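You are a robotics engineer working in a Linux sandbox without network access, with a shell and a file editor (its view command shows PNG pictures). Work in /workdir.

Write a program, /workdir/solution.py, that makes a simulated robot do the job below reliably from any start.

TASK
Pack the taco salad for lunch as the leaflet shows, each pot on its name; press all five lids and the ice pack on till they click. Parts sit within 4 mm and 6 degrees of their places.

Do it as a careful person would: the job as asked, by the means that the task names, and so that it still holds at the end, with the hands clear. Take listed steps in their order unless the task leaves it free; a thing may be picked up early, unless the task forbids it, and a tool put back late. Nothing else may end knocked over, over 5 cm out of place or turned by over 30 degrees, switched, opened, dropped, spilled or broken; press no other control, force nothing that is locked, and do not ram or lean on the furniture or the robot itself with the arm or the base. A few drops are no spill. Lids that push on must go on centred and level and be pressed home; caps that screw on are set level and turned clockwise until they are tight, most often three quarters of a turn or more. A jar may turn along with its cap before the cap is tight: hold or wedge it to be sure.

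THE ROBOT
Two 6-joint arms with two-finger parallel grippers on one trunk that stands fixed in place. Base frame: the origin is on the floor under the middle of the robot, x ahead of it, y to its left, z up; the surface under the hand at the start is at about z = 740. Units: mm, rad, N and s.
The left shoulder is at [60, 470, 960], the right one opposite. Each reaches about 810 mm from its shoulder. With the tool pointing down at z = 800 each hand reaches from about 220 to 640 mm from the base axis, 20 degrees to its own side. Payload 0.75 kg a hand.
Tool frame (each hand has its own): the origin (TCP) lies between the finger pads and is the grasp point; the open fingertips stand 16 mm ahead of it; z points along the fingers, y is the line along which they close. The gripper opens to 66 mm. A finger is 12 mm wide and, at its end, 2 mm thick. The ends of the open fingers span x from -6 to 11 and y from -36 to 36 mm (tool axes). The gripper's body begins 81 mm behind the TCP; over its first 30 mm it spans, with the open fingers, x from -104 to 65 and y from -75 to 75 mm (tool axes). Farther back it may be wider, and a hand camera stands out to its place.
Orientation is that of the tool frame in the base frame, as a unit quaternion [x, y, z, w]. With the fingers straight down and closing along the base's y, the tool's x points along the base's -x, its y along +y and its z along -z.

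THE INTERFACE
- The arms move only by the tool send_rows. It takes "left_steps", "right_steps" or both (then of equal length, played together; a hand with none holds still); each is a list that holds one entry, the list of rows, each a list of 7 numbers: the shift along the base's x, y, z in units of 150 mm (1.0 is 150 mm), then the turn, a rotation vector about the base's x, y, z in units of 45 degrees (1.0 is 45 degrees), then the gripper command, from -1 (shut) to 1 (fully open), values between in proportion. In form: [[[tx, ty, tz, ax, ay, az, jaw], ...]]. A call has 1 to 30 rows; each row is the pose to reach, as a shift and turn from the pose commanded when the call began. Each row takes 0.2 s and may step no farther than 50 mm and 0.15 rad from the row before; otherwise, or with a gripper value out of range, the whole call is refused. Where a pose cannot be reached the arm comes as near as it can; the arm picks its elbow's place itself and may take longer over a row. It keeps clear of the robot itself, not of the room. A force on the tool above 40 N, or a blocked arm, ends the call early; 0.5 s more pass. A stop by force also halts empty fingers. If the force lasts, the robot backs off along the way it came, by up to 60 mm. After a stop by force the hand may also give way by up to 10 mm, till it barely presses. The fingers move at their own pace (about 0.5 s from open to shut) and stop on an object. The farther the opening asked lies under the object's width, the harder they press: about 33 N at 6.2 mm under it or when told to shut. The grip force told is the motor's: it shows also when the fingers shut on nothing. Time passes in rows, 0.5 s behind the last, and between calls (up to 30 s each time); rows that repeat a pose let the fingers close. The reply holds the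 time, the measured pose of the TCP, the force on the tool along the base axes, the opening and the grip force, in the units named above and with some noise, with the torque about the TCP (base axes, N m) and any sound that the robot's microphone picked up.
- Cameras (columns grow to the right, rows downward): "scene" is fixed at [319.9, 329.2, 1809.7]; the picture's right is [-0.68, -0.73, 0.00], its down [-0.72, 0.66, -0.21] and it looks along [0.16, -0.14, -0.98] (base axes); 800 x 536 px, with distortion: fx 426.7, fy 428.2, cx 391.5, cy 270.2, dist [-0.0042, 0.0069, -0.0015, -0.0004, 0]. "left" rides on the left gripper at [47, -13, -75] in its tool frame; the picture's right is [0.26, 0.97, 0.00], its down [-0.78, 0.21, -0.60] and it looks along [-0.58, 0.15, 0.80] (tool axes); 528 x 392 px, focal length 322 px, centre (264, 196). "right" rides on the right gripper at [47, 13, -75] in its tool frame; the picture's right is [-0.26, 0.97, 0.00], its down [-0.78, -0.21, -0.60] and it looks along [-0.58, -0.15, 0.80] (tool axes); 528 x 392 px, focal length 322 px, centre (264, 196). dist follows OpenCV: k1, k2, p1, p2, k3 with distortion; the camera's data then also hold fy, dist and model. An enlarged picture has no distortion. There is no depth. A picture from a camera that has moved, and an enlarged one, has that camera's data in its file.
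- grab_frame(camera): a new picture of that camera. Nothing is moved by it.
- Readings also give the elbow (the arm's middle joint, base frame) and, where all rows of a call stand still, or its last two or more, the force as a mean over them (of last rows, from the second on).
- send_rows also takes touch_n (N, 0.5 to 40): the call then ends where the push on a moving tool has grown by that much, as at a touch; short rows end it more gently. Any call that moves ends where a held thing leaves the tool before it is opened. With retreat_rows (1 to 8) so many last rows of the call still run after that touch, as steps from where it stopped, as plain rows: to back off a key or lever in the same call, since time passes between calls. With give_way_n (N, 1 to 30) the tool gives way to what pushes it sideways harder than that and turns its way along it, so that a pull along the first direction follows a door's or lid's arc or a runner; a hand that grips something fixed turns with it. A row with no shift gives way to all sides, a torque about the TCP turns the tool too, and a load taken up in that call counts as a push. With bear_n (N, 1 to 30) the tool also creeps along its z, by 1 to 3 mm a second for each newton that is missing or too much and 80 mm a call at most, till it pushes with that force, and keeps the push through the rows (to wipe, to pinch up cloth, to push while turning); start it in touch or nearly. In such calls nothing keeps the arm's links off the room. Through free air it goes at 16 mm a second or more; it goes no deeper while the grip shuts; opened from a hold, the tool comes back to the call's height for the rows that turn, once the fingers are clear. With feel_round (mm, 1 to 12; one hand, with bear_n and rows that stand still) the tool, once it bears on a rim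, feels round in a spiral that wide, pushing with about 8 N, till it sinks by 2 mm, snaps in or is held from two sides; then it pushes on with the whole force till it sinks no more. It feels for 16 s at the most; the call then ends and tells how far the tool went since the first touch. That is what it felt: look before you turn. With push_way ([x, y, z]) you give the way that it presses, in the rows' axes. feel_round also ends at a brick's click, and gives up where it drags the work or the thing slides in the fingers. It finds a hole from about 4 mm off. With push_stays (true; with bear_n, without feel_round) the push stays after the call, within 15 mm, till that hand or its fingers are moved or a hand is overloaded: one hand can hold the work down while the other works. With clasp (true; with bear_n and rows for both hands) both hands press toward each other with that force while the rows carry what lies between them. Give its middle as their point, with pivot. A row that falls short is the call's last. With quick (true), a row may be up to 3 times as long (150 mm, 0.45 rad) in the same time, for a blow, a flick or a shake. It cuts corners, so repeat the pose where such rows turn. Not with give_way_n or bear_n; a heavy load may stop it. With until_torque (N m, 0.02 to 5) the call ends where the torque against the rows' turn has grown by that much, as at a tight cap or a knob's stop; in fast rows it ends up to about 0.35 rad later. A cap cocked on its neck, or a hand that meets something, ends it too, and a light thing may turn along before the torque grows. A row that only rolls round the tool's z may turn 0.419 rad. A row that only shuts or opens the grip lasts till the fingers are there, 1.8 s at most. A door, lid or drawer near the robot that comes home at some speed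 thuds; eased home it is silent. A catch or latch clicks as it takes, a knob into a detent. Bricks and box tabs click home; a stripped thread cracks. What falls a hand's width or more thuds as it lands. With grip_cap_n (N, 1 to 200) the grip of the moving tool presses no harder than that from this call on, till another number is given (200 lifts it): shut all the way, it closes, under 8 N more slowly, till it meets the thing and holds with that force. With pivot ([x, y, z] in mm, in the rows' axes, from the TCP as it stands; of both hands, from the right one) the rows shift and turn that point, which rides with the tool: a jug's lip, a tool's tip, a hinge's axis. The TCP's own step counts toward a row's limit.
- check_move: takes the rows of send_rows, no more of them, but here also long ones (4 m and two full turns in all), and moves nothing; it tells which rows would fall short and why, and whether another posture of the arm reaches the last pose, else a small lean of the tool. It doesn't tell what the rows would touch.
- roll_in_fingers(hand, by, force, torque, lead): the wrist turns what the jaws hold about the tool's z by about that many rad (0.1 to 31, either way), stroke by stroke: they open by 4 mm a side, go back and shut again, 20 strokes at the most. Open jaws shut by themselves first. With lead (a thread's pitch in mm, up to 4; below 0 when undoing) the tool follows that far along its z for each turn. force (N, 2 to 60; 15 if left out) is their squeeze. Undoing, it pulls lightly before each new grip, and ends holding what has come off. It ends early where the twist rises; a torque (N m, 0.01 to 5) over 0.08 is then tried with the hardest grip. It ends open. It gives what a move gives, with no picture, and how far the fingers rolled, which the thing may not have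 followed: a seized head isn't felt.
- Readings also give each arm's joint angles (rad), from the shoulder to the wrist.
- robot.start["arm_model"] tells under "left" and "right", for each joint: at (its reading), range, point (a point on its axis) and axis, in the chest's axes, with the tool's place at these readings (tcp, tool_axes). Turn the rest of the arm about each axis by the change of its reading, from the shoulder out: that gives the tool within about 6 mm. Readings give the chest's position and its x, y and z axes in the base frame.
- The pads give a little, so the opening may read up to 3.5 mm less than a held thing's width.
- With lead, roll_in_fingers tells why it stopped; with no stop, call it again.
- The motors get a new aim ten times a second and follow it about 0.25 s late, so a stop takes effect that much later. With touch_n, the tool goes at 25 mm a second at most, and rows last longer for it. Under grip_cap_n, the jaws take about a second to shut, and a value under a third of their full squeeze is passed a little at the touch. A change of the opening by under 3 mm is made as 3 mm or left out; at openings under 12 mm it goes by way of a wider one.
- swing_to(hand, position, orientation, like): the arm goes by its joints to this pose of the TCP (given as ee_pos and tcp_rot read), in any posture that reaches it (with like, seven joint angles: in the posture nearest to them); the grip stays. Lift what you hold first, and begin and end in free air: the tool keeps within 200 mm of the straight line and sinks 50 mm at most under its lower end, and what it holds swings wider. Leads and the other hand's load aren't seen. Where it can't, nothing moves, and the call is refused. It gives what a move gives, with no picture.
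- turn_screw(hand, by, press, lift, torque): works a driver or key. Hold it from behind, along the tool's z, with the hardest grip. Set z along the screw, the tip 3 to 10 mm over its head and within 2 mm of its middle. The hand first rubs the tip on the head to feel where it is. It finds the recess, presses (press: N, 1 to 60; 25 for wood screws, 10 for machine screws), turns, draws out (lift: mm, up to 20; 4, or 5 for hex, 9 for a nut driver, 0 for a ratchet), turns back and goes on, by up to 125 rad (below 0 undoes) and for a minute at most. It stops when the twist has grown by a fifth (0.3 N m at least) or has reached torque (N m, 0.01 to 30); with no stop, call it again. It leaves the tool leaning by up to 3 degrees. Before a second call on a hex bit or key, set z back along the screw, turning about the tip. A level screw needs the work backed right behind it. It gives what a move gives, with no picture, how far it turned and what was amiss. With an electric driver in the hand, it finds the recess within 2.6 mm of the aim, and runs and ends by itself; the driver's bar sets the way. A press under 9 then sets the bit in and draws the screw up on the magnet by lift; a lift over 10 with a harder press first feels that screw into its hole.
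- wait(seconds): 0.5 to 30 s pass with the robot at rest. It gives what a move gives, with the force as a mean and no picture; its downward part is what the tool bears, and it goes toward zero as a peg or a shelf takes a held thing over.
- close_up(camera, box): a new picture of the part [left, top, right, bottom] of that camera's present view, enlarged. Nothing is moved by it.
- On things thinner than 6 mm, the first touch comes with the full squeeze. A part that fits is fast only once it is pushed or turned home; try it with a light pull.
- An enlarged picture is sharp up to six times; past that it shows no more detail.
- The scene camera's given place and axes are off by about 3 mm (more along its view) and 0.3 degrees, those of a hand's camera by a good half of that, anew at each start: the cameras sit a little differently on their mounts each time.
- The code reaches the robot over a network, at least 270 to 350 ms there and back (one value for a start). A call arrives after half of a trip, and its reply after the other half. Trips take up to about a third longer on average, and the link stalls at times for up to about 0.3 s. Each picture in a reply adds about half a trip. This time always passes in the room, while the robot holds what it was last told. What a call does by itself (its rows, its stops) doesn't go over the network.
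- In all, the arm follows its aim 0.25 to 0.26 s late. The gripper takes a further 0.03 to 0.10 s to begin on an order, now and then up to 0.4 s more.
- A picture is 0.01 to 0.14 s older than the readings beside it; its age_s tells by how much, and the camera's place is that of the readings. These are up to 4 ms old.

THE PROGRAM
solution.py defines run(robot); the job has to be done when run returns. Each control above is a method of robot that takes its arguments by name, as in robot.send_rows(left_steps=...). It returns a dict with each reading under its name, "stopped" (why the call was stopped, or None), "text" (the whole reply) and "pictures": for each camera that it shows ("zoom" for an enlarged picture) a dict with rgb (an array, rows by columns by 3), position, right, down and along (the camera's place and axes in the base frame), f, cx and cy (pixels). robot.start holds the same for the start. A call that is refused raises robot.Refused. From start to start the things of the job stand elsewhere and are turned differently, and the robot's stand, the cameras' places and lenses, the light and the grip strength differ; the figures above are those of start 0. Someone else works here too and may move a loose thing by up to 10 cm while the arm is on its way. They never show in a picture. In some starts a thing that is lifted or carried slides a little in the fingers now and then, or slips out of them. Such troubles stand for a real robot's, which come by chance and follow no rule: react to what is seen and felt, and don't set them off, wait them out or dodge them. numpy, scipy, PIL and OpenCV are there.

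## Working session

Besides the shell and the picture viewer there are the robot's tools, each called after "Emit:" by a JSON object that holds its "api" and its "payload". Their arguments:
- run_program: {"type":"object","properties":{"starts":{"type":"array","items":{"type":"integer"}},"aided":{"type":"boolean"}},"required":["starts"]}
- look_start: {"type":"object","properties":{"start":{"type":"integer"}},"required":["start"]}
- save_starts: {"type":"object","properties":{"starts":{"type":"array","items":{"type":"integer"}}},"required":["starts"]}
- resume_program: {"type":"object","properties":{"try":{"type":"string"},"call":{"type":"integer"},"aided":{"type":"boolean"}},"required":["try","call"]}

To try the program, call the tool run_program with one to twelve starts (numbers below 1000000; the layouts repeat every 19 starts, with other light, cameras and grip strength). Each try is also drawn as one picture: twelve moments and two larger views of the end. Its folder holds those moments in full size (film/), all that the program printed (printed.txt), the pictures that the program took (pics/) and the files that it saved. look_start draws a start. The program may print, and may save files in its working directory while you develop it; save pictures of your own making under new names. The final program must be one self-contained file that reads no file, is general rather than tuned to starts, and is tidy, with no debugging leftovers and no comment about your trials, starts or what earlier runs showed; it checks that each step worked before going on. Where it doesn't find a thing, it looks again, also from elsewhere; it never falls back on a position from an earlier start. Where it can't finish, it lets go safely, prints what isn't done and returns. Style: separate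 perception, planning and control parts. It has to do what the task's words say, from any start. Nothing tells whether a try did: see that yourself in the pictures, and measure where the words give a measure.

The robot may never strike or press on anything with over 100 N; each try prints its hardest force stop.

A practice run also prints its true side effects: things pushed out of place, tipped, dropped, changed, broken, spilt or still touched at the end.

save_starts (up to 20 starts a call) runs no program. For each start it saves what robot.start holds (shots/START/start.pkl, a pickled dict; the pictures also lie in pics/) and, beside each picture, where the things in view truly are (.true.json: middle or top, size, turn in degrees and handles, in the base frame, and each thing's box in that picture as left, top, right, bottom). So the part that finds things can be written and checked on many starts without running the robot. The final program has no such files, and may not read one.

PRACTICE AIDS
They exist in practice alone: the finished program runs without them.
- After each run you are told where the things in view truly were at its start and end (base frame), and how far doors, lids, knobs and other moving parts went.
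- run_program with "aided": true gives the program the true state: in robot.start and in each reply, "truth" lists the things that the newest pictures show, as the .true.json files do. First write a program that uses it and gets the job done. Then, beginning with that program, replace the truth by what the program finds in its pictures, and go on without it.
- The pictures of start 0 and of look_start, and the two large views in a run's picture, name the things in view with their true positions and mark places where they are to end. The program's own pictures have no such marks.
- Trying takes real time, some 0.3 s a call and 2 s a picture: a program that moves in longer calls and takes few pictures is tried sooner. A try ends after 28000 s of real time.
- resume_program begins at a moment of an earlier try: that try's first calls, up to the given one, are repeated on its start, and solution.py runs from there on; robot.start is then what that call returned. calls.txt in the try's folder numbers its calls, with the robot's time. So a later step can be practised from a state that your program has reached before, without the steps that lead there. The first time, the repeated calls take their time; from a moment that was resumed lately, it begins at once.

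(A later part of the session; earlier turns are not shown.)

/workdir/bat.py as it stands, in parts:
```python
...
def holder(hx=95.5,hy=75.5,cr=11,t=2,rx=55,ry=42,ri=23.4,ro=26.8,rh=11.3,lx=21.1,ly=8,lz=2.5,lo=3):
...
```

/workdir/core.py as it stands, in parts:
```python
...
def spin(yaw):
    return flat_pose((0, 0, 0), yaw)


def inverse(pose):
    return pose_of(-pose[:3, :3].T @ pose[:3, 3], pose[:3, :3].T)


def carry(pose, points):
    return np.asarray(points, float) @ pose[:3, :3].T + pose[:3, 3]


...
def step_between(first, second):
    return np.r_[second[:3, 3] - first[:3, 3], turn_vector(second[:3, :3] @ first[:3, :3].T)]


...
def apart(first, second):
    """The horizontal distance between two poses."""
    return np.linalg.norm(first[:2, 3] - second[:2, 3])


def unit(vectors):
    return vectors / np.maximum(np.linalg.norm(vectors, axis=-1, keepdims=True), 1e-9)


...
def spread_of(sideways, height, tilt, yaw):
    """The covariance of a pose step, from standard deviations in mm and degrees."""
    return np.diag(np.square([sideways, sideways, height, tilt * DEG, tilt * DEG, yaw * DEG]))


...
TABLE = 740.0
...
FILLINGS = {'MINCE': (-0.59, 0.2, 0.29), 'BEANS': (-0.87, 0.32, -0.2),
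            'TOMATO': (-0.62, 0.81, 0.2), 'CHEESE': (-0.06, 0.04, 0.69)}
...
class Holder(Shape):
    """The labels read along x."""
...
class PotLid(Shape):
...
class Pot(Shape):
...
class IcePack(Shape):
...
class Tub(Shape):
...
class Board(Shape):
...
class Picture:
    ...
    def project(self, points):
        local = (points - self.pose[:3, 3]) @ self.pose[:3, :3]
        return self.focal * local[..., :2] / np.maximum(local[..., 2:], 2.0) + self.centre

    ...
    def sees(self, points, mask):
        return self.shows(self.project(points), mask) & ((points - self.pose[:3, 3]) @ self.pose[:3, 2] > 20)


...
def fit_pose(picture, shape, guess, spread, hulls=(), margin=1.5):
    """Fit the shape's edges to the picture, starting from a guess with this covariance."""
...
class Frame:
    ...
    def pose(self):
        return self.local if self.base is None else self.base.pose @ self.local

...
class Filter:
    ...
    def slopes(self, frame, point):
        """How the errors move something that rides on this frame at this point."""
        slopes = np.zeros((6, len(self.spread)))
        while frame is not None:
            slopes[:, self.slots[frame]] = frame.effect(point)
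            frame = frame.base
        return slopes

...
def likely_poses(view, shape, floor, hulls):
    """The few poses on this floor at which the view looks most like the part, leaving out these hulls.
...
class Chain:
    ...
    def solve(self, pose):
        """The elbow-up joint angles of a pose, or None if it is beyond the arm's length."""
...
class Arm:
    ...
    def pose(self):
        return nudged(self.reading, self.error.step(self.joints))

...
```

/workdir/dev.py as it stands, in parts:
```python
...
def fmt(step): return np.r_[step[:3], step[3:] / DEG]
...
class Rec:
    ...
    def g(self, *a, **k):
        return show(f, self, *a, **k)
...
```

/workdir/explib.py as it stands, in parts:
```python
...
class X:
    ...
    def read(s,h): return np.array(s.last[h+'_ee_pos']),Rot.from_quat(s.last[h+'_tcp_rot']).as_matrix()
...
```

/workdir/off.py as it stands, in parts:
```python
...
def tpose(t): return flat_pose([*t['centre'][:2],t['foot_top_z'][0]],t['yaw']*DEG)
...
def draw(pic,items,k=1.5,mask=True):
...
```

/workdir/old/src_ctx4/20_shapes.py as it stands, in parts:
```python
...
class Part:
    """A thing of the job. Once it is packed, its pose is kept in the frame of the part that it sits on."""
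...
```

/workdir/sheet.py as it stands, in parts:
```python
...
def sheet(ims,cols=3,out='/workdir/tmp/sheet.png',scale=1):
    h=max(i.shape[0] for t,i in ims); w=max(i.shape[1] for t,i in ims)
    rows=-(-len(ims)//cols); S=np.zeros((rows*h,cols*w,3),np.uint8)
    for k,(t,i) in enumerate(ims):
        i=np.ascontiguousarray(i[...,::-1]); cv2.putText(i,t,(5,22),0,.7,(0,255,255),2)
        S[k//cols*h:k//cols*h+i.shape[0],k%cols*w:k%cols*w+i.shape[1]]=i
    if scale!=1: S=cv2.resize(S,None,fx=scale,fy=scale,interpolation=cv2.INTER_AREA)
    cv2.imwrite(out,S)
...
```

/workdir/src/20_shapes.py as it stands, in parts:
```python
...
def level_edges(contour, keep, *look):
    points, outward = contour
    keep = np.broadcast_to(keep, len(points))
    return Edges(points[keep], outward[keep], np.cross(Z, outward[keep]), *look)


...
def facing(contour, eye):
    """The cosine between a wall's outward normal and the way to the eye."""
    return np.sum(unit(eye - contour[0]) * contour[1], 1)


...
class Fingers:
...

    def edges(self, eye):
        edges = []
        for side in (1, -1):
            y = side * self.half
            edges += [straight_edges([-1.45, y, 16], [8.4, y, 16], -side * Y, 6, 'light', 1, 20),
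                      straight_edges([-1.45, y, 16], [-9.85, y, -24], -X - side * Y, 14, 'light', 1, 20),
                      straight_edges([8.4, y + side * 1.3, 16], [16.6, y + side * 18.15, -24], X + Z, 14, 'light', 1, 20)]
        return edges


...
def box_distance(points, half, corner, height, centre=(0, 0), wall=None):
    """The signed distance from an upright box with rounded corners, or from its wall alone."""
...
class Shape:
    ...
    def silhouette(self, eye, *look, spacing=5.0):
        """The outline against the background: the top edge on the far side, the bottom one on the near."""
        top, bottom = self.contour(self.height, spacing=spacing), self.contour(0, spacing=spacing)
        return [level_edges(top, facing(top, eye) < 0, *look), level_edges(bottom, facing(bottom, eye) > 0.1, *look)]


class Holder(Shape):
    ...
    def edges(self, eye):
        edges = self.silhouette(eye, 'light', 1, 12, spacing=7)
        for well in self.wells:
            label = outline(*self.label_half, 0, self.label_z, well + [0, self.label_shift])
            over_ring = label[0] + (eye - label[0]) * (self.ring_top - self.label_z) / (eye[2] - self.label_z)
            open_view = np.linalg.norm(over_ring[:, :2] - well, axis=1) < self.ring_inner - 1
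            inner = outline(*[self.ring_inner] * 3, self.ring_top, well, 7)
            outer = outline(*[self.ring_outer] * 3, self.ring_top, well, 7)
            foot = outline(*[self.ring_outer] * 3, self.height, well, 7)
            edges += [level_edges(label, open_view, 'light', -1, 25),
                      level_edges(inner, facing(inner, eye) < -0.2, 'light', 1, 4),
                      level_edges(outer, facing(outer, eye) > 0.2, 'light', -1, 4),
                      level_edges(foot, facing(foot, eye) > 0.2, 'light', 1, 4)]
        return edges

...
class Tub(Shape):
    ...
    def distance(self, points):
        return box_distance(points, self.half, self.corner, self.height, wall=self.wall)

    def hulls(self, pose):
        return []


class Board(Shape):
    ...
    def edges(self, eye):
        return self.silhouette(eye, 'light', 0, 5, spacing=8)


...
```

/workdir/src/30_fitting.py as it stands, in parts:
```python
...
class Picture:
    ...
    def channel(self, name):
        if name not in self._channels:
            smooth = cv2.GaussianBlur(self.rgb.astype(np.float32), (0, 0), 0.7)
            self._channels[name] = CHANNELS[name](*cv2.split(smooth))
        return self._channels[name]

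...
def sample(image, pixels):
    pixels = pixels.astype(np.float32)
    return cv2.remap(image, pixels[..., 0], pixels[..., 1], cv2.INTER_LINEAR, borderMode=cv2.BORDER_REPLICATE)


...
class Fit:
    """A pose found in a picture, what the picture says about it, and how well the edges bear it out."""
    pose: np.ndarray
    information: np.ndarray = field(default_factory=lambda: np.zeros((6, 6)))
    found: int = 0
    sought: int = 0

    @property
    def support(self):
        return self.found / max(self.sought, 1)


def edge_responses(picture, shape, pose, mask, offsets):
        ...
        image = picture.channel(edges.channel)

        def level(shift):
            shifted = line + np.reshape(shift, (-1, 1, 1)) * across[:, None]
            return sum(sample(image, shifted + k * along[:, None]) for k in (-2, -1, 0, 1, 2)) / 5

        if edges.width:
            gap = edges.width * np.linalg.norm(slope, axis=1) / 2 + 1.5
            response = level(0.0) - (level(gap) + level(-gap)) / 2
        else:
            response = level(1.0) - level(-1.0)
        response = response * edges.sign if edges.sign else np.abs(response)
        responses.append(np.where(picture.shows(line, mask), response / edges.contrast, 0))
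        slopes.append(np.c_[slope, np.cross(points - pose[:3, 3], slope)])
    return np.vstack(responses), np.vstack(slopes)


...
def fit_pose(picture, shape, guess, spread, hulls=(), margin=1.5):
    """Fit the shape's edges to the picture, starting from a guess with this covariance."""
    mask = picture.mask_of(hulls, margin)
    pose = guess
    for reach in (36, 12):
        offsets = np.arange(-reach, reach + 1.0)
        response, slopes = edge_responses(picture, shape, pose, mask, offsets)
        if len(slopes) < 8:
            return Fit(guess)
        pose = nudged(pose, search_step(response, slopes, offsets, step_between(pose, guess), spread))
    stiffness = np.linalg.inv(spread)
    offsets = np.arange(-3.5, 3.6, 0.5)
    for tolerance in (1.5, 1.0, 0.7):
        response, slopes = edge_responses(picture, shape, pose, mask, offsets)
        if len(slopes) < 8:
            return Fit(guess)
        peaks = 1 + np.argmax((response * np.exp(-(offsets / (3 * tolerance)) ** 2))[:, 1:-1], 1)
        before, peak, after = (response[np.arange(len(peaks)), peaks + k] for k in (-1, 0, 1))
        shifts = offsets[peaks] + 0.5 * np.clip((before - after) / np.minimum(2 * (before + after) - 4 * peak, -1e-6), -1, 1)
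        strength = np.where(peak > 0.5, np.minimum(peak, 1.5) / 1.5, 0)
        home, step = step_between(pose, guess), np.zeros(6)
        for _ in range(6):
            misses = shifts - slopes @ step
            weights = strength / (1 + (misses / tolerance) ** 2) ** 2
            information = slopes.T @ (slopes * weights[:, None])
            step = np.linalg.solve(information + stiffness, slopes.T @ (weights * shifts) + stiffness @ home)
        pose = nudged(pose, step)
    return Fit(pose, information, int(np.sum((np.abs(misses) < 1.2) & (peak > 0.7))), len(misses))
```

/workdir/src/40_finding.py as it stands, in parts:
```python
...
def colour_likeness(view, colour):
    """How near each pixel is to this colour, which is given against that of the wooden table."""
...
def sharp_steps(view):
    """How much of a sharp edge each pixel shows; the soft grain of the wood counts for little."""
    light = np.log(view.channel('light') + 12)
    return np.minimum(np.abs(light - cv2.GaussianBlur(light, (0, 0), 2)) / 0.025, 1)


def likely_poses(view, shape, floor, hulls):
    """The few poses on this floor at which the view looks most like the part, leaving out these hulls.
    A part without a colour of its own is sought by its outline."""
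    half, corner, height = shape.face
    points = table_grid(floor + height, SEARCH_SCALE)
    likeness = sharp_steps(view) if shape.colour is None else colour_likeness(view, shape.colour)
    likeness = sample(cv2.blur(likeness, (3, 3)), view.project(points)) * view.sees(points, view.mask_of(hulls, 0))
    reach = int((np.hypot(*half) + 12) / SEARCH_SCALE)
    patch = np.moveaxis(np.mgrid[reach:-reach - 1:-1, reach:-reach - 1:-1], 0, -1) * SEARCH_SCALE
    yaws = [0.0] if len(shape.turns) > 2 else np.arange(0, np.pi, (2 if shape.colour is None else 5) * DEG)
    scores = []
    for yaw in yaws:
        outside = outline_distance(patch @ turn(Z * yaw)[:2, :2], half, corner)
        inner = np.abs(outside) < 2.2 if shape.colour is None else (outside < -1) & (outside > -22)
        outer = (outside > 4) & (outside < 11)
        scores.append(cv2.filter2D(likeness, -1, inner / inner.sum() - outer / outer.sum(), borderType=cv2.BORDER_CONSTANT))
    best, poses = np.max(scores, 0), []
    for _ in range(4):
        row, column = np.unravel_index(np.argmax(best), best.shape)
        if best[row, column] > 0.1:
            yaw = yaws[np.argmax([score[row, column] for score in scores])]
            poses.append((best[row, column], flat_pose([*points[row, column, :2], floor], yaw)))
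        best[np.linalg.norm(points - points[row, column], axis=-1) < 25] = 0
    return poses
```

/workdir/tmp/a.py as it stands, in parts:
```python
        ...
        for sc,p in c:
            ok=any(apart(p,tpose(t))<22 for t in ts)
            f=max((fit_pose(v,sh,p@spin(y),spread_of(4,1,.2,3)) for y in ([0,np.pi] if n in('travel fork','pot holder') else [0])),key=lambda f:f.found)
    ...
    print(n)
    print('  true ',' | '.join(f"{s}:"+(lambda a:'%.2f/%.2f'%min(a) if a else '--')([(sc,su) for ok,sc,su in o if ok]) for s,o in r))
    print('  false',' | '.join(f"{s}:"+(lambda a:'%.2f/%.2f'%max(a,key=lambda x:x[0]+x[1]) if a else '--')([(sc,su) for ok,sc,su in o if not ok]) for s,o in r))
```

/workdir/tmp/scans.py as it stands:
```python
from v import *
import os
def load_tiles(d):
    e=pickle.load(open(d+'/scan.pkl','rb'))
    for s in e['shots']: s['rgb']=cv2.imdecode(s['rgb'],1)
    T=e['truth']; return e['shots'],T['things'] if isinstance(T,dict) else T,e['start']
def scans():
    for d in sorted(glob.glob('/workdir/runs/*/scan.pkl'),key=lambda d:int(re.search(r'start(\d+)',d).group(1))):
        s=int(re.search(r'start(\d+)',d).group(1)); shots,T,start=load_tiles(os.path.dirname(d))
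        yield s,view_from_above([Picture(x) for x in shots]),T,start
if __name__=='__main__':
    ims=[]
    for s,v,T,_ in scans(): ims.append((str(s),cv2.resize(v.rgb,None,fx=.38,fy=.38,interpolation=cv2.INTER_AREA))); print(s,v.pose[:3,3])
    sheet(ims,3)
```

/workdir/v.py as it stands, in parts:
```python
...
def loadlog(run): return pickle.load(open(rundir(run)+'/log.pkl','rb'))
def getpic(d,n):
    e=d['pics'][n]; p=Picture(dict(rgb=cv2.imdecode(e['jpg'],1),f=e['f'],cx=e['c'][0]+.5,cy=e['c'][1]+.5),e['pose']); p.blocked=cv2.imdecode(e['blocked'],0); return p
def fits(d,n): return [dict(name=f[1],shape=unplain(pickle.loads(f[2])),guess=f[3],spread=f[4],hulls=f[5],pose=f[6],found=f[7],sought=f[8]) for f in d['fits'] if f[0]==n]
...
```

View /workdir/tmp/sheet.png

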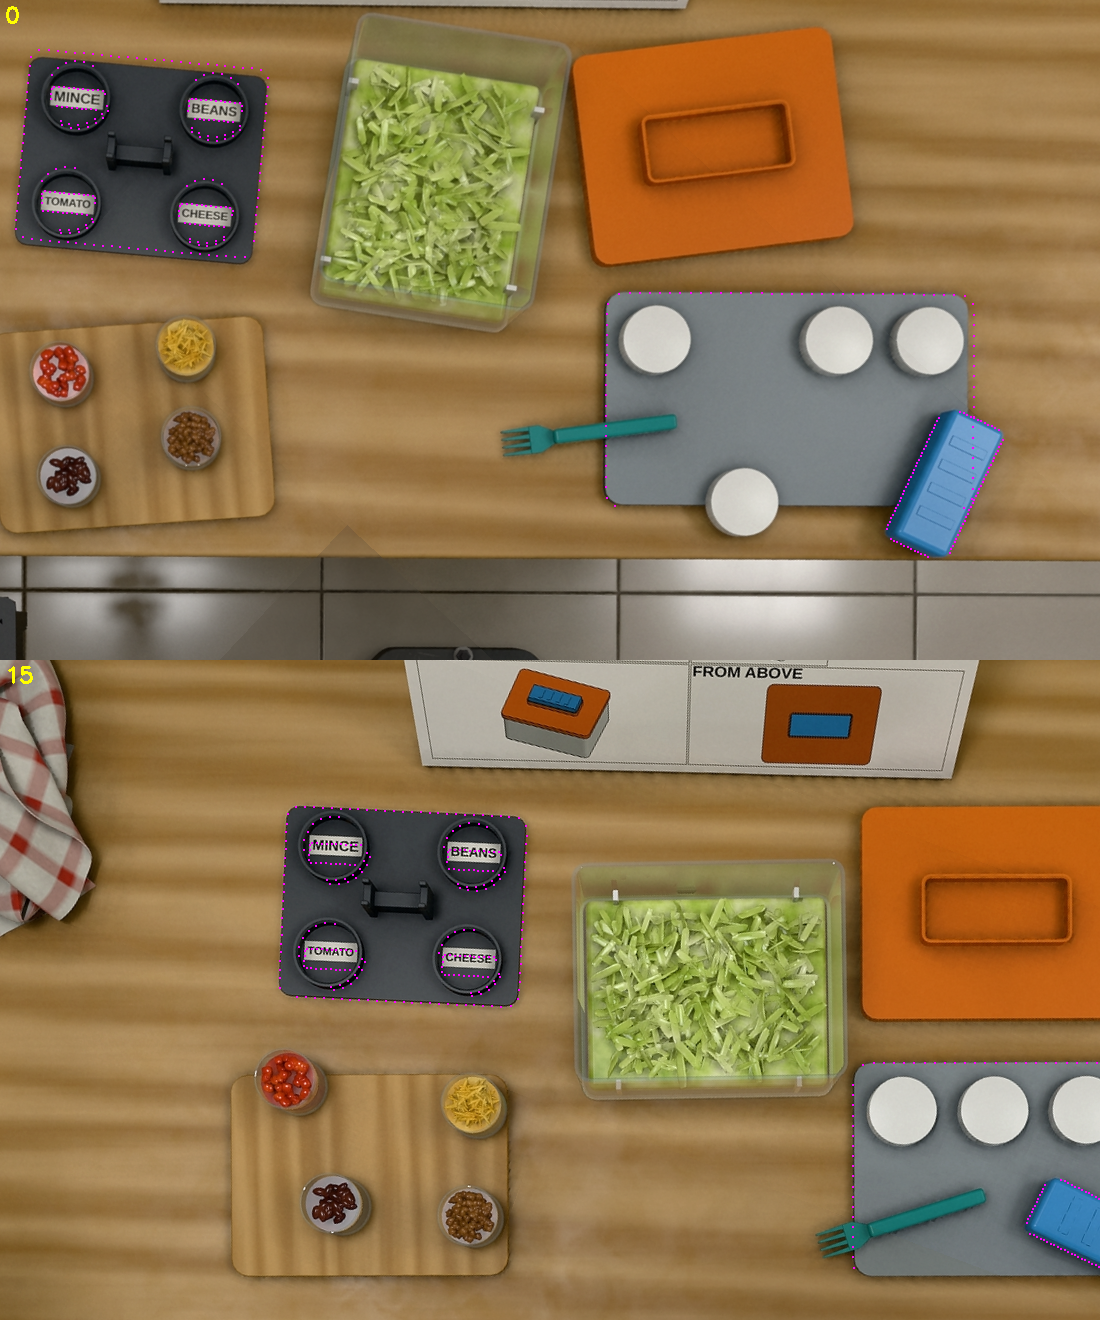

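```bash
cd /workdir && python3 - <<'E'
s=open('src/20_shapes.py').read()
s=s.replace("level_edges(bottom, facing(bottom, eye) > 0.1, *look)]","level_edges(bottom, facing(bottom, eye) >= 0, *look)]")
s=s.replace("""        return self.silhouette(eye, 'light', 0, 5, spacing=8)""","""        look = ('light', 0, 5) if self.colour is None else ('clear', -1, 12)
        return self.silhouette(eye, *look, spacing=8)""")
open('src/20_shapes.py','w').write(s)
s=open('src/40_finding.py').read()
s=s.replace("axis=-1) < 25] = 0","axis=-1) < 1.2 * half[0]] = 0")
open('src/40_finding.py','w').write(s)
s=open('tmp/a.py').read()
s=s.replace("min(a) if a","(sorted(a,key=sum)[::-1][:4 if n=='pot lid' else 1][-1]) if a").replace("ok=any(apart(p,tpose(t))<22 for t in ts)","ok=any(apart(p,tpose(t))<22 for t in ts) or not ts")
open('tmp/a.py','w').write(s)
E
time ./r tmp/a.py
```

```text
pot lid
  true  0:0.75/0.84 | 1:0.77/0.96 | 3:0.71/1.00 | 4:0.64/0.94 | 7:0.70/1.00 | 13:0.53/0.27 | 14:0.72/1.00 | 15:0.83/0.68 | 18:0.77/1.00 | 21:0.69/0.88 | 25:0.70/0.98 | 32:--
  false 0:-- | 1:-- | 3:-- | 4:-- | 7:-- | 13:0.50/0.26 | 14:-- | 15:-- | 18:-- | 21:-- | 25:-- | 32:0.49/0.32
ice pack
  true  0:0.62/1.00 | 1:0.76/1.00 | 3:0.27/0.79 | 4:0.71/0.79 | 7:0.72/0.66 | 13:-- | 14:0.47/0.91 | 15:0.36/0.91 | 18:0.71/1.00 | 21:0.67/1.00 | 25:0.63/0.64 | 32:0.53/0.56
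  false 0:0.13/0.22 | 1:0.22/0.28 | 3:-- | 4:0.18/0.31 | 7:0.19/0.23 | 13:0.25/0.12 | 14:0.11/0.37 | 15:0.17/0.22 | 18:0.20/0.18 | 21:0.17/0.43 | 25:0.11/0.23 | 32:0.11/0.21
travel fork
  true  0:0.62/1.00 | 1:0.58/1.00 | 3:0.67/0.81 | 4:0.58/1.00 | 7:0.59/1.00 | 13:-- | 14:0.63/1.00 | 15:0.49/0.98 | 18:0.68/1.00 | 21:0.62/0.98 | 25:0.40/0.98 | 32:--
  false 0:0.12/0.56 | 1:0.18/0.38 | 3:0.26/0.34 | 4:0.17/0.34 | 7:0.20/0.36 | 13:-- | 14:0.20/0.39 | 15:0.21/0.27 | 18:0.25/0.34 | 21:0.25/0.34 | 25:0.15/0.36 | 32:--
tub lid
  true  0:0.67/0.99 | 1:0.64/0.99 | 3:0.76/0.96 | 4:0.47/0.98 | 7:0.73/0.99 | 13:0.60/0.91 | 14:0.69/0.87 | 15:0.75/0.96 | 18:0.64/1.00 | 21:0.62/0.99 | 25:0.38/0.99 | 32:--
  false 0:0.14/0.28 | 1:0.19/0.17 | 3:0.20/0.34 | 4:0.14/0.23 | 7:0.17/0.21 | 13:0.17/0.24 | 14:0.15/0.20 | 15:0.19/0.22 | 18:0.17/0.20 | 21:0.14/0.19 | 25:0.15/0.27 | 32:0.15/0.33
pot holder
  true  0:0.75/1.00 | 1:0.73/1.00 | 3:0.73/1.00 | 4:0.73/1.00 | 7:0.69/1.00 | 13:0.51/0.93 | 14:0.72/1.00 | 15:0.67/1.00 | 18:0.72/1.00 | 21:0.37/0.48 | 25:0.73/1.00 | 32:--
  false 0:0.24/0.11 | 1:0.15/0.23 | 3:0.14/0.25 | 4:0.14/0.44 | 7:0.14/0.42 | 13:0.29/0.11 | 14:0.13/0.47 | 15:0.14/0.44 | 18:0.25/0.12 | 21:0.29/0.14 | 25:0.15/0.46 | 32:0.40/0.10
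salad tub
  true  0:0.40/0.99 | 1:0.37/0.91 | 3:0.39/0.99 | 4:0.38/0.97 | 7:0.43/0.99 | 13:0.37/0.65 | 14:0.37/1.00 | 15:0.43/0.98 | 18:0.43/1.00 | 21:0.40/0.66 | 25:0.37/0.99 | 32:--
  false 0:0.11/0.39 | 1:0.12/0.27 | 3:0.10/0.39 | 4:0.11/0.51 | 7:0.13/0.32 | 13:0.12/0.28 | 14:0.11/0.39 | 15:0.13/0.49 | 18:0.11/0.42 | 21:0.10/0.36 | 25:0.12/0.34 | 32:0.14/0.28
tomato pot
  true  0:0.29/0.60 | 1:0.29/0.66 | 3:0.56/0.99 | 4:0.42/0.89 | 7:0.51/0.96 | 13:0.32/0.73 | 14:0.61/1.00 | 15:0.55/0.90 | 18:0.62/1.00 | 21:-- | 25:0.52/0.98 | 32:--
  false 0:-- | 1:-- | 3:-- | 4:-- | 7:-- | 13:-- | 14:-- | 15:-- | 18:-- | 21:0.10/0.36 | 25:-- | 32:--
cheese pot
  true  0:0.66/0.99 | 1:0.64/0.94 | 3:0.66/0.91 | 4:0.62/1.00 | 7:0.67/0.96 | 13:0.34/0.78 | 14:0.66/0.96 | 15:0.66/0.86 | 18:0.69/1.00 | 21:-- | 25:0.62/1.00 | 32:--
  false 0:-- | 1:-- | 3:0.11/0.24 | 4:0.10/0.27 | 7:0.11/0.26 | 13:0.18/0.14 | 14:0.19/0.06 | 15:0.11/0.24 | 18:0.11/0.16 | 21:0.14/0.19 | 25:-- | 32:--
bean pot
  true  0:0.29/0.66 | 1:0.30/0.54 | 3:0.44/0.98 | 4:0.36/0.82 | 7:0.34/0.72 | 13:0.31/0.86 | 14:0.34/0.73 | 15:0.35/0.69 | 18:0.35/0.90 | 21:0.57/0.98 | 25:0.33/0.80 | 32:--
  false 0:-- | 1:-- | 3:-- | 4:-- | 7:-- | 13:0.13/0.31 | 14:-- | 15:-- | 18:-- | 21:0.11/0.51 | 25:-- | 32:0.14/0.36
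mince pot
  true  0:0.44/0.81 | 1:0.46/0.68 | 3:0.63/0.52 | 4:0.49/1.00 | 7:0.54/1.00 | 13:-- | 14:0.54/0.97 | 15:0.52/0.72 | 18:0.50/0.98 | 21:-- | 25:0.61/0.90 | 32:--
  false 0:0.23/0.21 | 1:0.19/0.37 | 3:0.31/0.24 | 4:0.36/0.26 | 7:0.29/0.30 | 13:0.28/0.30 | 14:0.32/0.22 | 15:0.33/0.27 | 18:0.22/0.24 | 21:0.24/0.24 | 25:0.34/0.24 | 32:0.25/0.25
grey
  true  0:0.59/0.67 | 1:0.69/0.74 | 3:0.66/0.98 | 4:0.59/0.90 | 7:0.61/0.85 | 13:0.35/0.46 | 14:0.65/0.85 | 15:0.67/0.86 | 18:0.69/0.92 | 21:0.62/0.66 | 25:0.54/0.84 | 32:0.24/0.41
  false 0:-- | 1:-- | 3:-- | 4:0.42/0.50 | 7:0.44/0.50 | 13:0.31/0.14 | 14:0.29/0.34 | 15:0.42/0.51 | 18:-- | 21:0.40/0.56 | 25:0.30/0.16 | 32:0.26/0.20
wood
  true  0:0.53/0.64 | 1:0.52/0.78 | 3:0.37/0.74 | 4:0.41/0.80 | 7:0.49/0.79 | 13:-- | 14:0.47/0.79 | 15:0.48/0.83 | 18:0.51/0.80 | 21:-- | 25:0.44/0.74 | 32:--
  false 0:0.32/0.72 | 1:0.41/0.59 | 3:0.34/0.69 | 4:0.39/0.54 | 7:0.40/0.53 | 13:0.40/0.63 | 14:0.40/0.64 | 15:0.40/0.67 | 18:0.44/0.74 | 21:0.42/0.67 | 25:0.33/0.60 | 32:0.32/0.61
real	1m22.831s
user	1m48.485s
sys	0m3.638s
```

```bash
cd /workdir && cat > tmp/b.py <<'E'
import sys; sys.path.insert(0,'tmp')
from scans import *
S={'pot lid':PotLid(),'ice':IcePack(),'tub':Tub(),'tomato':Pot(FILLINGS['TOMATO']),'bean':Pot(FILLINGS['BEANS']),'mince':Pot(FILLINGS['MINCE']),'grey':Board((145.,85.),(0.12,-0.26,-0.43))}
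W={7:['ice'],25:['ice'],0:['tomato','bean','grey'],1:['bean','mince'],13:['tub','tomato'],21:['tub'],3:['mince'],15:['mince']}
ims=[]
for s,v,T,start in scans():
    for n in W.get(s,[]):
        sh=S[n]; sc,p=likely_poses(v,sh,TABLE+(0 if sh.large else 7),[])[0]
        f=fit_pose(v,sh,p,spread_of(4,1,.2,3)); g=fit_pose(v,sh,p,spread_of(5,6,.3,3)); print(s,n,f.found,f.sought,fmt(step_between(p,f.pose)),g.found,fmt(step_between(p,g.pose)))
        r=int(np.hypot(*sh.half)*1.4+ (25 if s in(13,21) else 0)); k=190/r; u=v.project(carry(p,Z*sh.height/2))*k
        im=np.pad(draw(v,[(sh,f.pose)],k),((200,200),(200,200),(0,0))); ims.append((f'{s}{n}',im[int(u[1])+10:int(u[1])+390,int(u[0])+10:int(u[0])+390].copy()))
sheet(ims,4)
E
./r tmp/b.py
```

```text
0 tomato 58 97 [-1.68  0.28 -0.15  0.04 -0.    0.  ] 65 [-1.29  0.57 -2.86  0.08  0.04 -0.  ]
0 bean 61 93 [ 5.69  4.18 -0.09 -0.02  0.04 -0.  ] 61 [ 5.83  4.55 -3.26 -0.04  0.08 -0.01]
0 grey 74 110 [-1.32 -2.01 -0.68  0.04  0.06 -0.39] 84 [-0.76 -2.52 -4.07  0.47 -0.02 -0.29]
1 bean 49 90 [ 5.7   2.34 -0.07 -0.03 -0.   -0.  ] 46 [ 7.75  1.62 -1.7  -0.04  0.06  0.  ]
1 mince 52 76 [ 3.76  0.1  -0.16  0.   -0.   -0.  ] 50 [ 3.78 -0.02 -2.27 -0.03  0.02  0.  ]
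3 mince 52 100 [-2.78 -1.48 -0.02  0.01 -0.03  0.  ] 52 [-2.76 -1.46 -0.11  0.02 -0.06  0.  ]
7 ice 59 90 [ 0.15 -0.36  0.26 -0.08 -0.04  1.42] 60 [-1.68  0.66  3.44 -0.12 -0.05  1.25]
13 tub 134 207 [ 2.14  6.18 -0.92 -0.02  0.17  0.54] 134 [ 2.89  7.71 -2.11  0.06  0.13  0.54]
13 tomato 75 103 [-1.68 -0.77 -0.28  0.04 -0.01  0.  ] 78 [-1.05  1.49 -1.83  0.1  -0.02  0.01]
15 mince 69 96 [-1.4  -3.74 -0.15 -0.01 -0.01 -0.  ] 68 [-1.25 -3.39 -2.74 -0.05 -0.   -0.  ]
21 tub 136 205 [ 3.1  -1.29 -0.   -0.09  0.05  2.5 ] 177 [ 8.63 -7.41 -8.39  0.08 -0.47  2.64]
25 ice 58 90 [-1.59 -2.19  0.18 -0.05 -0.01 -0.3 ] 57 [-1.89 -1.13  2.19 -0.07 -0.   -0.16]
```

View /workdir/tmp/sheet.png

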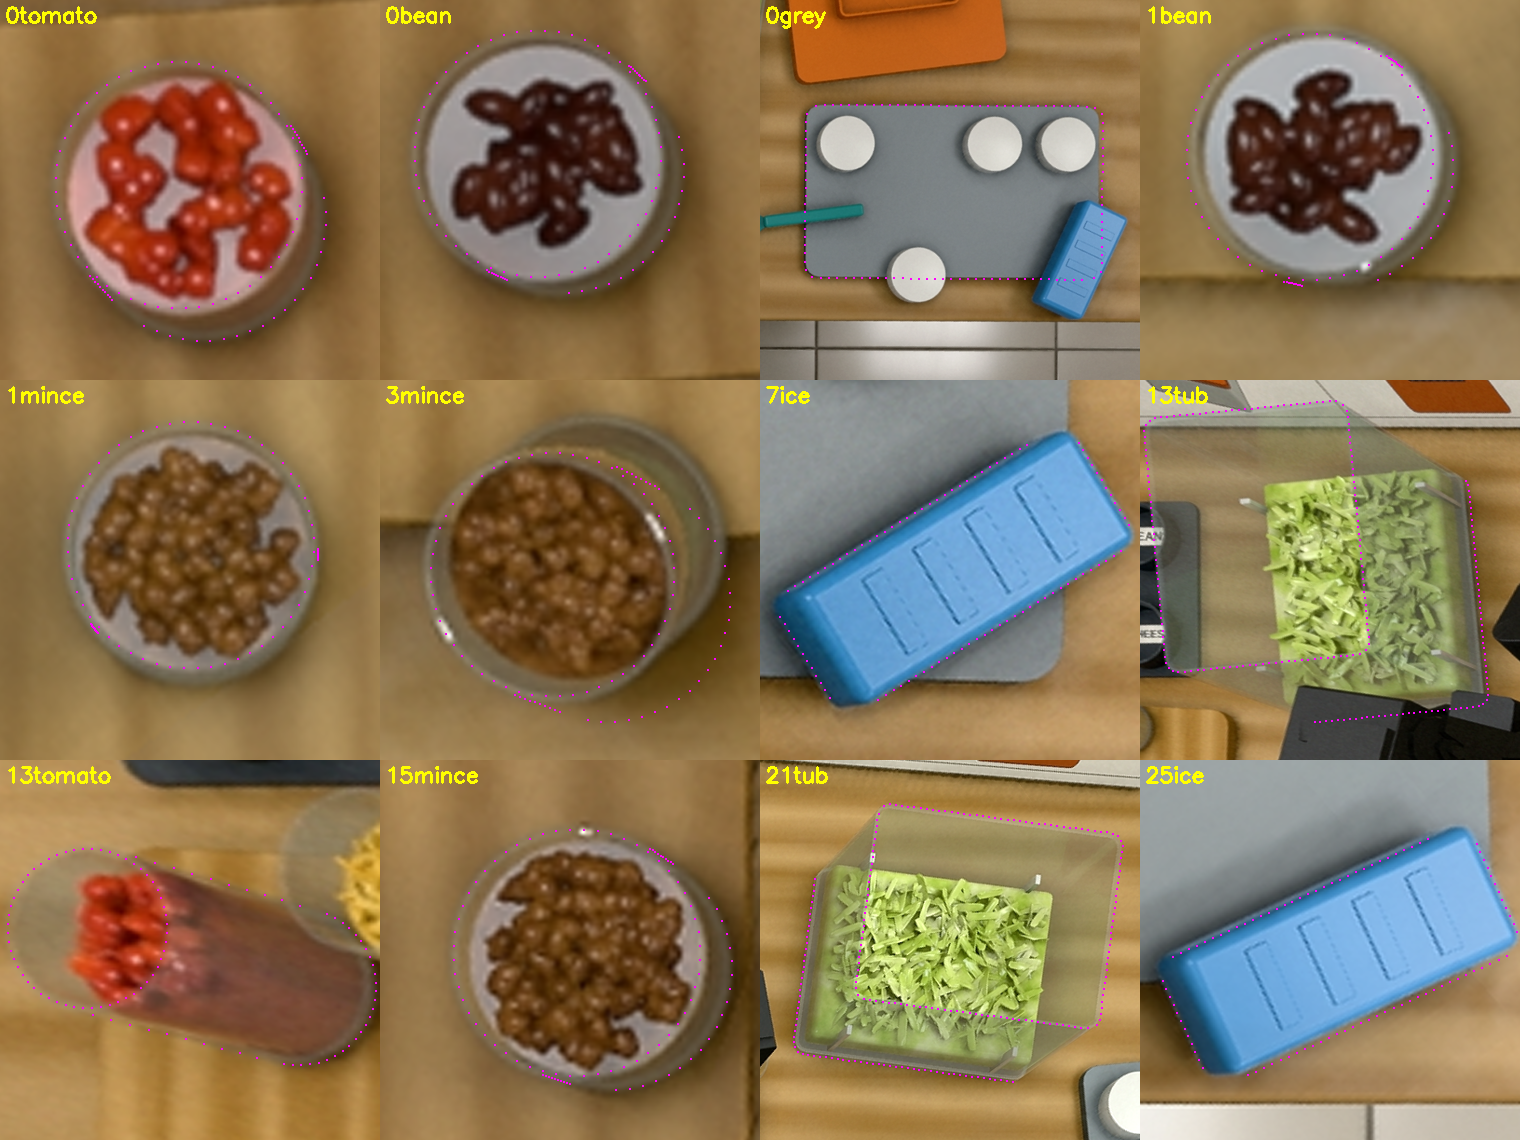

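```bash
cd /workdir && cat > tmp/c.py <<'E'
import sys; sys.path.insert(0,'tmp')
from scans import *
out=[]
for s,v,T,start in scans():
    if s==32: continue
    r=[]
    for n in FILLINGS:
        sh=Pot(FILLINGS[n]); c=likely_poses(v,sh,TABLE+7,[])
        if c: r.append(fit_pose(v,sh,c[0][1],spread_of(4,2,.2,3)).support)
    sh=Tub(); r.append(fit_pose(v,sh,likely_poses(v,sh,TABLE,[])[0][1],spread_of(6,4,.3,3)).support)
    print(s,np.array(r))
for run in('013','012','010'):
    d=loadlog(run); r={}
    for n in d['pics']:
        for f in fits(d,n):
            if f['name'] in('Pot','Tub'):
                g=fit_pose(getpic(d,n),f['shape'],f['guess'],f['spread'],f['hulls']); r.setdefault(f['name'],[]).append((f['found']/max(f['sought'],1),g.support,np.linalg.norm(g.pose[:3,3]-f['pose'][:3,3])))
    for k,a in r.items(): a=np.array(a); a=a[a[:,0]>.5]; print(run,k,len(a),a.mean(0),a.min(0),a.max(0))
E
./r tmp/c.py; python3 - <<'E'
s=open('/workdir/src/30_fitting.py').read()
s=s.replace("response = level(0.0) - (level(gap) + level(-gap)) / 2","sides = level(gap), level(-gap)\n            response = level(0.0) - 0.85 * np.maximum(*sides) - 0.15 * np.minimum(*sides)")
open('/workdir/src/30_fitting.py','w').write(s)
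E
./r tmp/c.py
```

```text
0 [ 0.81  0.65  0.63  0.99  0.99]
1 [ 0.68  0.51  0.68  0.94  0.91]
3 [ 0.52  0.98  1.    0.91  0.99]
4 [ 1.    0.82  0.89  1.    0.97]
7 [ 1.    0.72  0.96  0.96  0.99]
13 [ 0.14  0.87  0.73  0.72  0.65]
14 [ 0.98  0.73  1.    0.96  1.  ]
15 [ 0.72  0.7   0.9   0.87  1.  ]
18 [ 0.98  0.9   1.    1.    1.  ]
21 [ 0.16  0.98  0.35  0.18  0.87]
25 [ 0.9   0.84  0.98  1.    1.  ]
012 Tub 6 [ 0.94  0.94  0.  ] [ 0.84  0.84  0.  ] [ 1.  1.  0.]
012 Pot 28 [ 0.96  0.96  0.  ] [ 0.68  0.68  0.  ] [ 1.  1.  0.]
010 Tub 11 [ 0.93  0.93  0.  ] [ 0.9  0.9  0. ] [ 0.96  0.96  0.  ]
010 Pot 9 [ 0.96  0.96  0.  ] [ 0.93  0.93  0.  ] [ 0.98  0.98  0.  ]
0 [ 0.59  0.46  0.64  0.96  0.98]
1 [ 0.54  0.44  0.6   0.8   0.89]
3 [ 0.5   0.98  0.99  0.9   0.97]
4 [ 1.    0.59  0.79  1.    0.92]
7 [ 0.96  0.6   0.96  0.9   0.95]
13 [ 0.13  0.78  0.65  0.66  0.62]
14 [ 0.95  0.68  0.97  0.9   0.98]
15 [ 0.69  0.63  0.83  0.81  0.97]
18 [ 0.88  0.78  0.99  1.    0.97]
21 [ 0.1   0.97  0.37  0.23  0.85]
25 [ 0.9   0.72  0.94  0.94  0.97]
012 Tub 6 [ 0.94  0.94  0.01] [ 0.84  0.84  0.  ] [ 1.    1.    0.03]
012 Pot 28 [ 0.96  0.95  0.06] [ 0.68  0.65  0.  ] [ 1.   1.   0.2]
010 Tub 11 [ 0.93  0.93  0.3 ] [ 0.9   0.89  0.  ] [ 0.96  0.95  2.56]
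010 Pot 9 [ 0.96  0.95  0.1 ] [ 0.93  0.93  0.02] [ 0.98  0.98  0.18]
```

```bash
cd /workdir && python3 - <<'E'
s=open('src/30_fitting.py').read()
s=s.replace("0.85 * np.maximum(*sides) - 0.15 * np.minimum(*sides)","0.7 * np.maximum(*sides) - 0.3 * np.minimum(*sides)")
s=s.replace('''    """A pose found in a picture, what the picture says about it, and how well the edges bear it out."""
    pose: np.ndarray
    information: np.ndarray = field(default_factory=lambda: np.zeros((6, 6)))
    found: int = 0
    sought: int = 0

    @property
    def support(self):
        return self.found / max(self.sought, 1)
''','''    """A pose found in a picture, how firmly the edges hold it and which way they still pull it, and how
    many of the edge points sought were found."""
    pose: np.ndarray
    information: np.ndarray = field(default_factory=lambda: np.zeros((6, 6)))
    pull: np.ndarray = field(default_factory=lambda: np.zeros(6))
    found: int = 0
    sought: int = 0

    @property
    def support(self):
        return self.found / max(self.sought, 1)

    @property
    def merit(self):
        return self.found - (self.sought - self.found) / 2

    def evidence(self, expected):
        return self.pull + self.information @ step_between(expected, self.pose)

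    def surprise(self, expected, spread):
        """The squared number of standard deviations between this and a pose expected with that covariance."""
        weighted = np.linalg.solve(np.eye(6) + self.information @ spread, self.evidence(expected))
        left = step_between(expected, self.pose) - spread @ weighted
        return weighted @ spread @ weighted + left @ self.information @ left
''')
s=s.replace("return Fit(pose, information, int(","return Fit(pose, information, slopes.T @ (weights * shifts) - information @ step,\n               int(")
open('src/30_fitting.py','w').write(s)
s=open('src/40_finding.py').read()
s=s.replace('''    """How much of a sharp edge each pixel shows; the soft grain of the wood counts for little."""
    light = np.log(view.channel('light') + 12)
    return np.minimum(np.abs(light - cv2.GaussianBlur(light, (0, 0), 2)) / 0.025, 1)
''','''    """How much of a sharp edge between wood and wood each pixel shows; the soft grain counts for little."""
    light = np.log(view.channel('light') + 12)
    wood = cv2.erode(colour_likeness(view, (-0.1, 0, 0)), np.ones((9, 9))) > 0.3
    return np.minimum(np.abs(light - cv2.GaussianBlur(light, (0, 0), 2)) / 0.025, 1) * wood
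''')
s+='''

def ink_pattern(ink):
    """A word's ink, cut to its bounds, brought to one size and scaled for correlation."""
    left, top, width, height = cv2.boundingRect((ink > 0.5 * ink.max()).astype(np.uint8))
    pattern = cv2.resize(ink[top:top + max(height, 1), left:left + max(width, 1)], (72, 16), interpolation=cv2.INTER_AREA)
    pattern = cv2.GaussianBlur(pattern, (0, 0), 1.2).ravel()
    return unit(pattern - pattern.mean())


def label_scores(picture, holder):
    """How well each of the holder's labels (rows) reads as each filling's name (columns)."""
    words = []
    for name in FILLINGS:
        canvas = cv2.putText(np.zeros((80, 360), np.uint8), name, (10, 60), cv2.FONT_HERSHEY_SIMPLEX, 2, 255, 8)
        words.append(ink_pattern(canvas.astype(np.float32)))
    x, y = np.meshgrid(np.arange(-19.5, 19.5, 0.25), np.arange(5.5, -5.5, -0.25))
    labels = []
    for well in Holder.wells:
        points = np.dstack([x + well[0], y + well[1] + Holder.label_shift, np.full_like(x, Holder.label_z)])
        light = sample(picture.channel('light'), picture.project(carry(holder, points)))
        labels.append(ink_pattern(np.maximum(np.percentile(light, 80) - light, 0).astype(np.float32)))
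    return np.array(labels) @ np.transpose(words)
'''
open('src/40_finding.py','w').write(s)
E
cat > tmp/c.py <<'E'
import sys; sys.path.insert(0,'tmp')
from scans import *
def best(S): 
    r=sorted(((S[range(4),p].mean(),p) for p in itertools.permutations(range(4))),reverse=True); return '%.2f %s 2nd %.2f'%(*r[0],r[1][0])
for s,v,T,start in scans():
    sh=Board((110.,80.)); t=[tpose(t) for t in T if t['name']=='prep board' and t['size'][0]<250]
    print(s,[(int(apart(p,t[0])) if t else -1,round(float(sc),2),round(fit_pose(v,sh,p,spread_of(4,3,.3,2)).support,2)) for sc,p in likely_poses(v,sh,TABLE,[])[:3]],end=' ')
    sh=Holder(); p=likely_poses(v,sh,TABLE,[])[0][1]; f=max((fit_pose(v,sh,p@spin(y),spread_of(4,3,.3,3)) for y in sh.turns),key=lambda f:f.merit)
    print(best(label_scores(v,f.pose)),'| flipped',best(label_scores(v,f.pose@spin(np.pi))))
d=loadlog('010')
for n in d['pics']:
    for f in fits(d,n):
        if f['name']=='Holder' and f['found']>.8*f['sought']: print(n,f['found'],best(label_scores(getpic(d,n),f['pose'])))
print(label_scores(v,np.eye(4)).shape)
E
./r tmp/c.py
```

```text
0 [(1, 0.52, 0.97), (302, 0.31, 0.72), (258, 0.26, 0.44)] 0.66 (0, 1, 2, 3) 2nd 0.40 | flipped 0.07 (3, 1, 2, 0) 2nd 0.07
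1 [(6, 0.46, 0.92), (306, 0.35, 0.67), (291, 0.3, 0.56)] 0.58 (0, 1, 2, 3) 2nd 0.40 | flipped 0.08 (3, 1, 2, 0) 2nd 0.07
3 [(4, 0.25, 0.53), (186, 0.23, 0.49), (260, 0.23, 0.71)] 0.71 (0, 1, 2, 3) 2nd 0.41 | flipped 0.07 (1, 3, 2, 0) 2nd 0.07
4 [(1, 0.37, 0.91), (264, 0.34, 0.5), (277, 0.3, 0.73)] 0.31 (0, 1, 2, 3) 2nd 0.19 | flipped 0.07 (3, 1, 2, 0) 2nd 0.07
7 [(4, 0.48, 0.99), (294, 0.3, 0.87), (630, 0.26, 0.39)] 0.45 (0, 1, 2, 3) 2nd 0.34 | flipped 0.08 (3, 1, 2, 0) 2nd 0.08
13 [(56, 0.28, 0.48), (214, 0.22, 0.44), (407, 0.21, 0.54)] 0.09 (0, 1, 2, 3) 2nd 0.09 | flipped 0.10 (2, 1, 3, 0) 2nd 0.10
14 [(1, 0.37, 0.81), (707, 0.27, 0.43), (302, 0.26, 0.53)] 0.80 (0, 1, 2, 3) 2nd 0.45 | flipped 0.08 (1, 3, 2, 0) 2nd 0.07
15 [(305, 0.39, 0.67), (8, 0.38, 0.88), (192, 0.28, 0.43)] 0.78 (0, 1, 2, 3) 2nd 0.45 | flipped 0.08 (3, 1, 2, 0) 2nd 0.08
18 [(6, 0.48, 0.92), (289, 0.29, 0.64), (778, 0.29, 0.52)] 0.74 (0, 1, 2, 3) 2nd 0.42 | flipped 0.07 (2, 3, 1, 0) 2nd 0.07
21 [(308, 0.22, 0.52), (364, 0.21, 0.71), (247, 0.19, 0.48)] 0.07 (0, 1, 3, 2) 2nd 0.05 | flipped 0.14 (1, 0, 3, 2) 2nd 0.13
25 [(4, 0.36, 0.78), (273, 0.31, 0.53), (291, 0.28, 0.68)] 0.62 (0, 1, 2, 3) 2nd 0.43 | flipped 0.08 (1, 3, 2, 0) 2nd 0.08
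32 [(307, 0.22, 0.34), (591, 0.22, 0.46), (752, 0.17, 0.89)] 0.13 (2, 3, 0, 1) 2nd 0.12 | flipped -0.02 (1, 2, 0, 3) 2nd -0.02
17 243 0.24 (0, 1, 2, 3) 2nd 0.18
19 199 0.16 (0, 2, 1, 3) 2nd 0.12
22 227 0.24 (0, 1, 3, 2) 2nd 0.23
84 22 0.12 (3, 2, 0, 1) 2nd 0.12
88 21 0.11 (0, 3, 2, 1) 2nd 0.08
91 21 0.11 (0, 3, 2, 1) 2nd 0.08
(4, 4)
```

```bash
cd /workdir && python3 - <<'E'
s=open('src/20_shapes.py').read()
s=s.replace('''        return box_distance(points, self.half, self.corner, self.height, wall=self.wall)

    def hulls(self, pose):
        return []
''','''        return box_distance(points, self.half, self.corner, self.height, wall=self.wall)
''')
s=s.replace('''            over_ring = label[0] + (eye - label[0]) * (self.ring_top - self.label_z) / (eye[2] - self.label_z)
            open_view = np.linalg.norm(over_ring[:, :2] - well, axis=1) < self.ring_inner - 1
''','')
s=s.replace("level_edges(label, open_view, 'light', -1, 25)","level_edges(label, self.shows_in_well(label[0], well, eye), 'light', -1, 25)")
s=s.replace('''    def edges(self, eye):
        edges = self.silhouette(eye, 'light', 1, 12, spacing=7)
''','''    def shows_in_well(self, points, well, eye):
        """Whether the eye sees these points of a label over the ring round it."""
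        over_ring = points + (eye - points) * (self.ring_top - self.label_z) / (eye[2] - self.label_z)
        return np.linalg.norm(over_ring[..., :2] - well, axis=-1) < self.ring_inner - 1

    def edges(self, eye):
        edges = self.silhouette(eye, 'light', 1, 12, spacing=7)
''')
open('src/20_shapes.py','w').write(s)
s=open('src/40_finding.py').read()
s=s[:s.index('def ink_pattern')]+'''def printed(word, width):
    """The word in bold letters, as ink on a label of 160 x 52 pixels."""
    ink = cv2.putText(np.zeros((80, 360), np.uint8), word, (10, 60), cv2.FONT_HERSHEY_SIMPLEX, 2, 255, 8)
    left, top, length, height = cv2.boundingRect(ink)
    scale = width / length
    warp = np.array([[scale, 0, 80 - scale * (left + length / 2)], [0, scale, 26 - scale * (top + height / 2)]])
    return cv2.GaussianBlur(cv2.warpAffine(ink.astype(np.float32), warp, (160, 52)), (0, 0), 2)


def label_scores(picture, holder):
    """How well each of the holder's labels (rows) reads as each filling's name (columns)."""
    pose = holder.pose
    x, y = np.meshgrid(np.arange(-20, 20, 0.25), np.arange(6.5, -6.5, -0.25))
    scores = np.zeros((4, 4))
    for row, well in enumerate(Holder.wells):
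        points = np.dstack([x + well[0], y + well[1] + Holder.label_shift, np.full_like(x, Holder.label_z)])
        shown = holder.shape.shows_in_well(points, well, carry(inverse(pose), picture.pose[:3, 3]))
        shown &= picture.sees(carry(pose, points), picture.blocked)
        if shown.mean() > 0.5:
            light = sample(picture.channel('light'), picture.project(carry(pose, points)))[shown]
            for column, word in enumerate(FILLINGS):
                inks = [np.roll(printed(word, width), shift, 1)[shown] for width in range(136, 157, 4) for shift in (-3, 0, 3)]
                scores[row, column] = max(unit(ink - ink.mean()) @ unit(light.mean() - light) for ink in inks)
    return scores
'''
open('src/40_finding.py','w').write(s)
E
cat > tmp/c.py <<'E'
import sys; sys.path.insert(0,'tmp')
from scans import *
def best(S): 
    r=sorted(((S[range(4),p].mean(),p) for p in itertools.permutations(range(4))),reverse=True); return '%.2f %s 2nd %.2f'%(*r[0],r[1][0])
def H(p): h=Part('h',Holder()); h.local=p; return h
for s,v,T,start in scans():
    sh=Holder(); p=likely_poses(v,sh,TABLE,[])[0][1]; f=max((fit_pose(v,sh,p@spin(y),spread_of(4,3,.3,3)) for y in sh.turns),key=lambda f:f.merit)
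    print(s,best(label_scores(v,H(f.pose))),'| flipped',best(label_scores(v,H(f.pose@spin(np.pi)))))
d=loadlog('010')
for n in d['pics']:
    for f in fits(d,n):
        if f['name']=='Holder' and f['found']>.8*f['sought']>80: S=label_scores(getpic(d,n),H(f['pose'])); print(n,f['found'],best(S),np.diag(S))
print(S)
E
./r tmp/c.py
```

```text
0 0.72 (0, 1, 2, 3) 2nd 0.59 | flipped -0.18 (2, 0, 1, 3) 2nd -0.18
1 0.73 (0, 1, 2, 3) 2nd 0.60 | flipped -0.17 (3, 1, 2, 0) 2nd -0.17
3 0.74 (0, 1, 2, 3) 2nd 0.60 | flipped -0.17 (3, 1, 2, 0) 2nd -0.17
4 0.74 (0, 1, 2, 3) 2nd 0.61 | flipped -0.18 (3, 1, 2, 0) 2nd -0.18
7 0.79 (0, 1, 2, 3) 2nd 0.65 | flipped -0.17 (3, 1, 2, 0) 2nd -0.17
13 0.74 (0, 1, 2, 3) 2nd 0.62 | flipped -0.18 (2, 1, 3, 0) 2nd -0.18
14 0.77 (0, 1, 2, 3) 2nd 0.63 | flipped -0.17 (2, 1, 3, 0) 2nd -0.17
15 0.78 (0, 1, 2, 3) 2nd 0.64 | flipped -0.17 (2, 1, 3, 0) 2nd -0.17
18 0.74 (0, 1, 2, 3) 2nd 0.60 | flipped -0.17 (3, 2, 1, 0) 2nd -0.17
21 0.28 (0, 1, 3, 2) 2nd 0.28 | flipped -0.02 (1, 2, 3, 0) 2nd -0.03
25 0.74 (0, 1, 2, 3) 2nd 0.60 | flipped -0.17 (2, 1, 3, 0) 2nd -0.17
32 0.00 (3, 2, 1, 0) 2nd 0.00 | flipped 0.03 (3, 2, 0, 1) 2nd 0.03
17 243 0.54 (0, 1, 2, 3) 2nd 0.50 [ 0.79  0.72  0.66  0.  ]
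19 199 0.58 (0, 1, 2, 3) 2nd 0.49 [ 0.82  0.    0.82  0.67]
22 227 0.74 (0, 1, 2, 3) 2nd 0.61 [ 0.73  0.74  0.68  0.79]
[[ 0.73  0.37  0.5   0.55]
 [ 0.39  0.74  0.54  0.46]
 [ 0.22  0.3   0.68  0.39]
 [ 0.43  0.38  0.57  0.79]]
```

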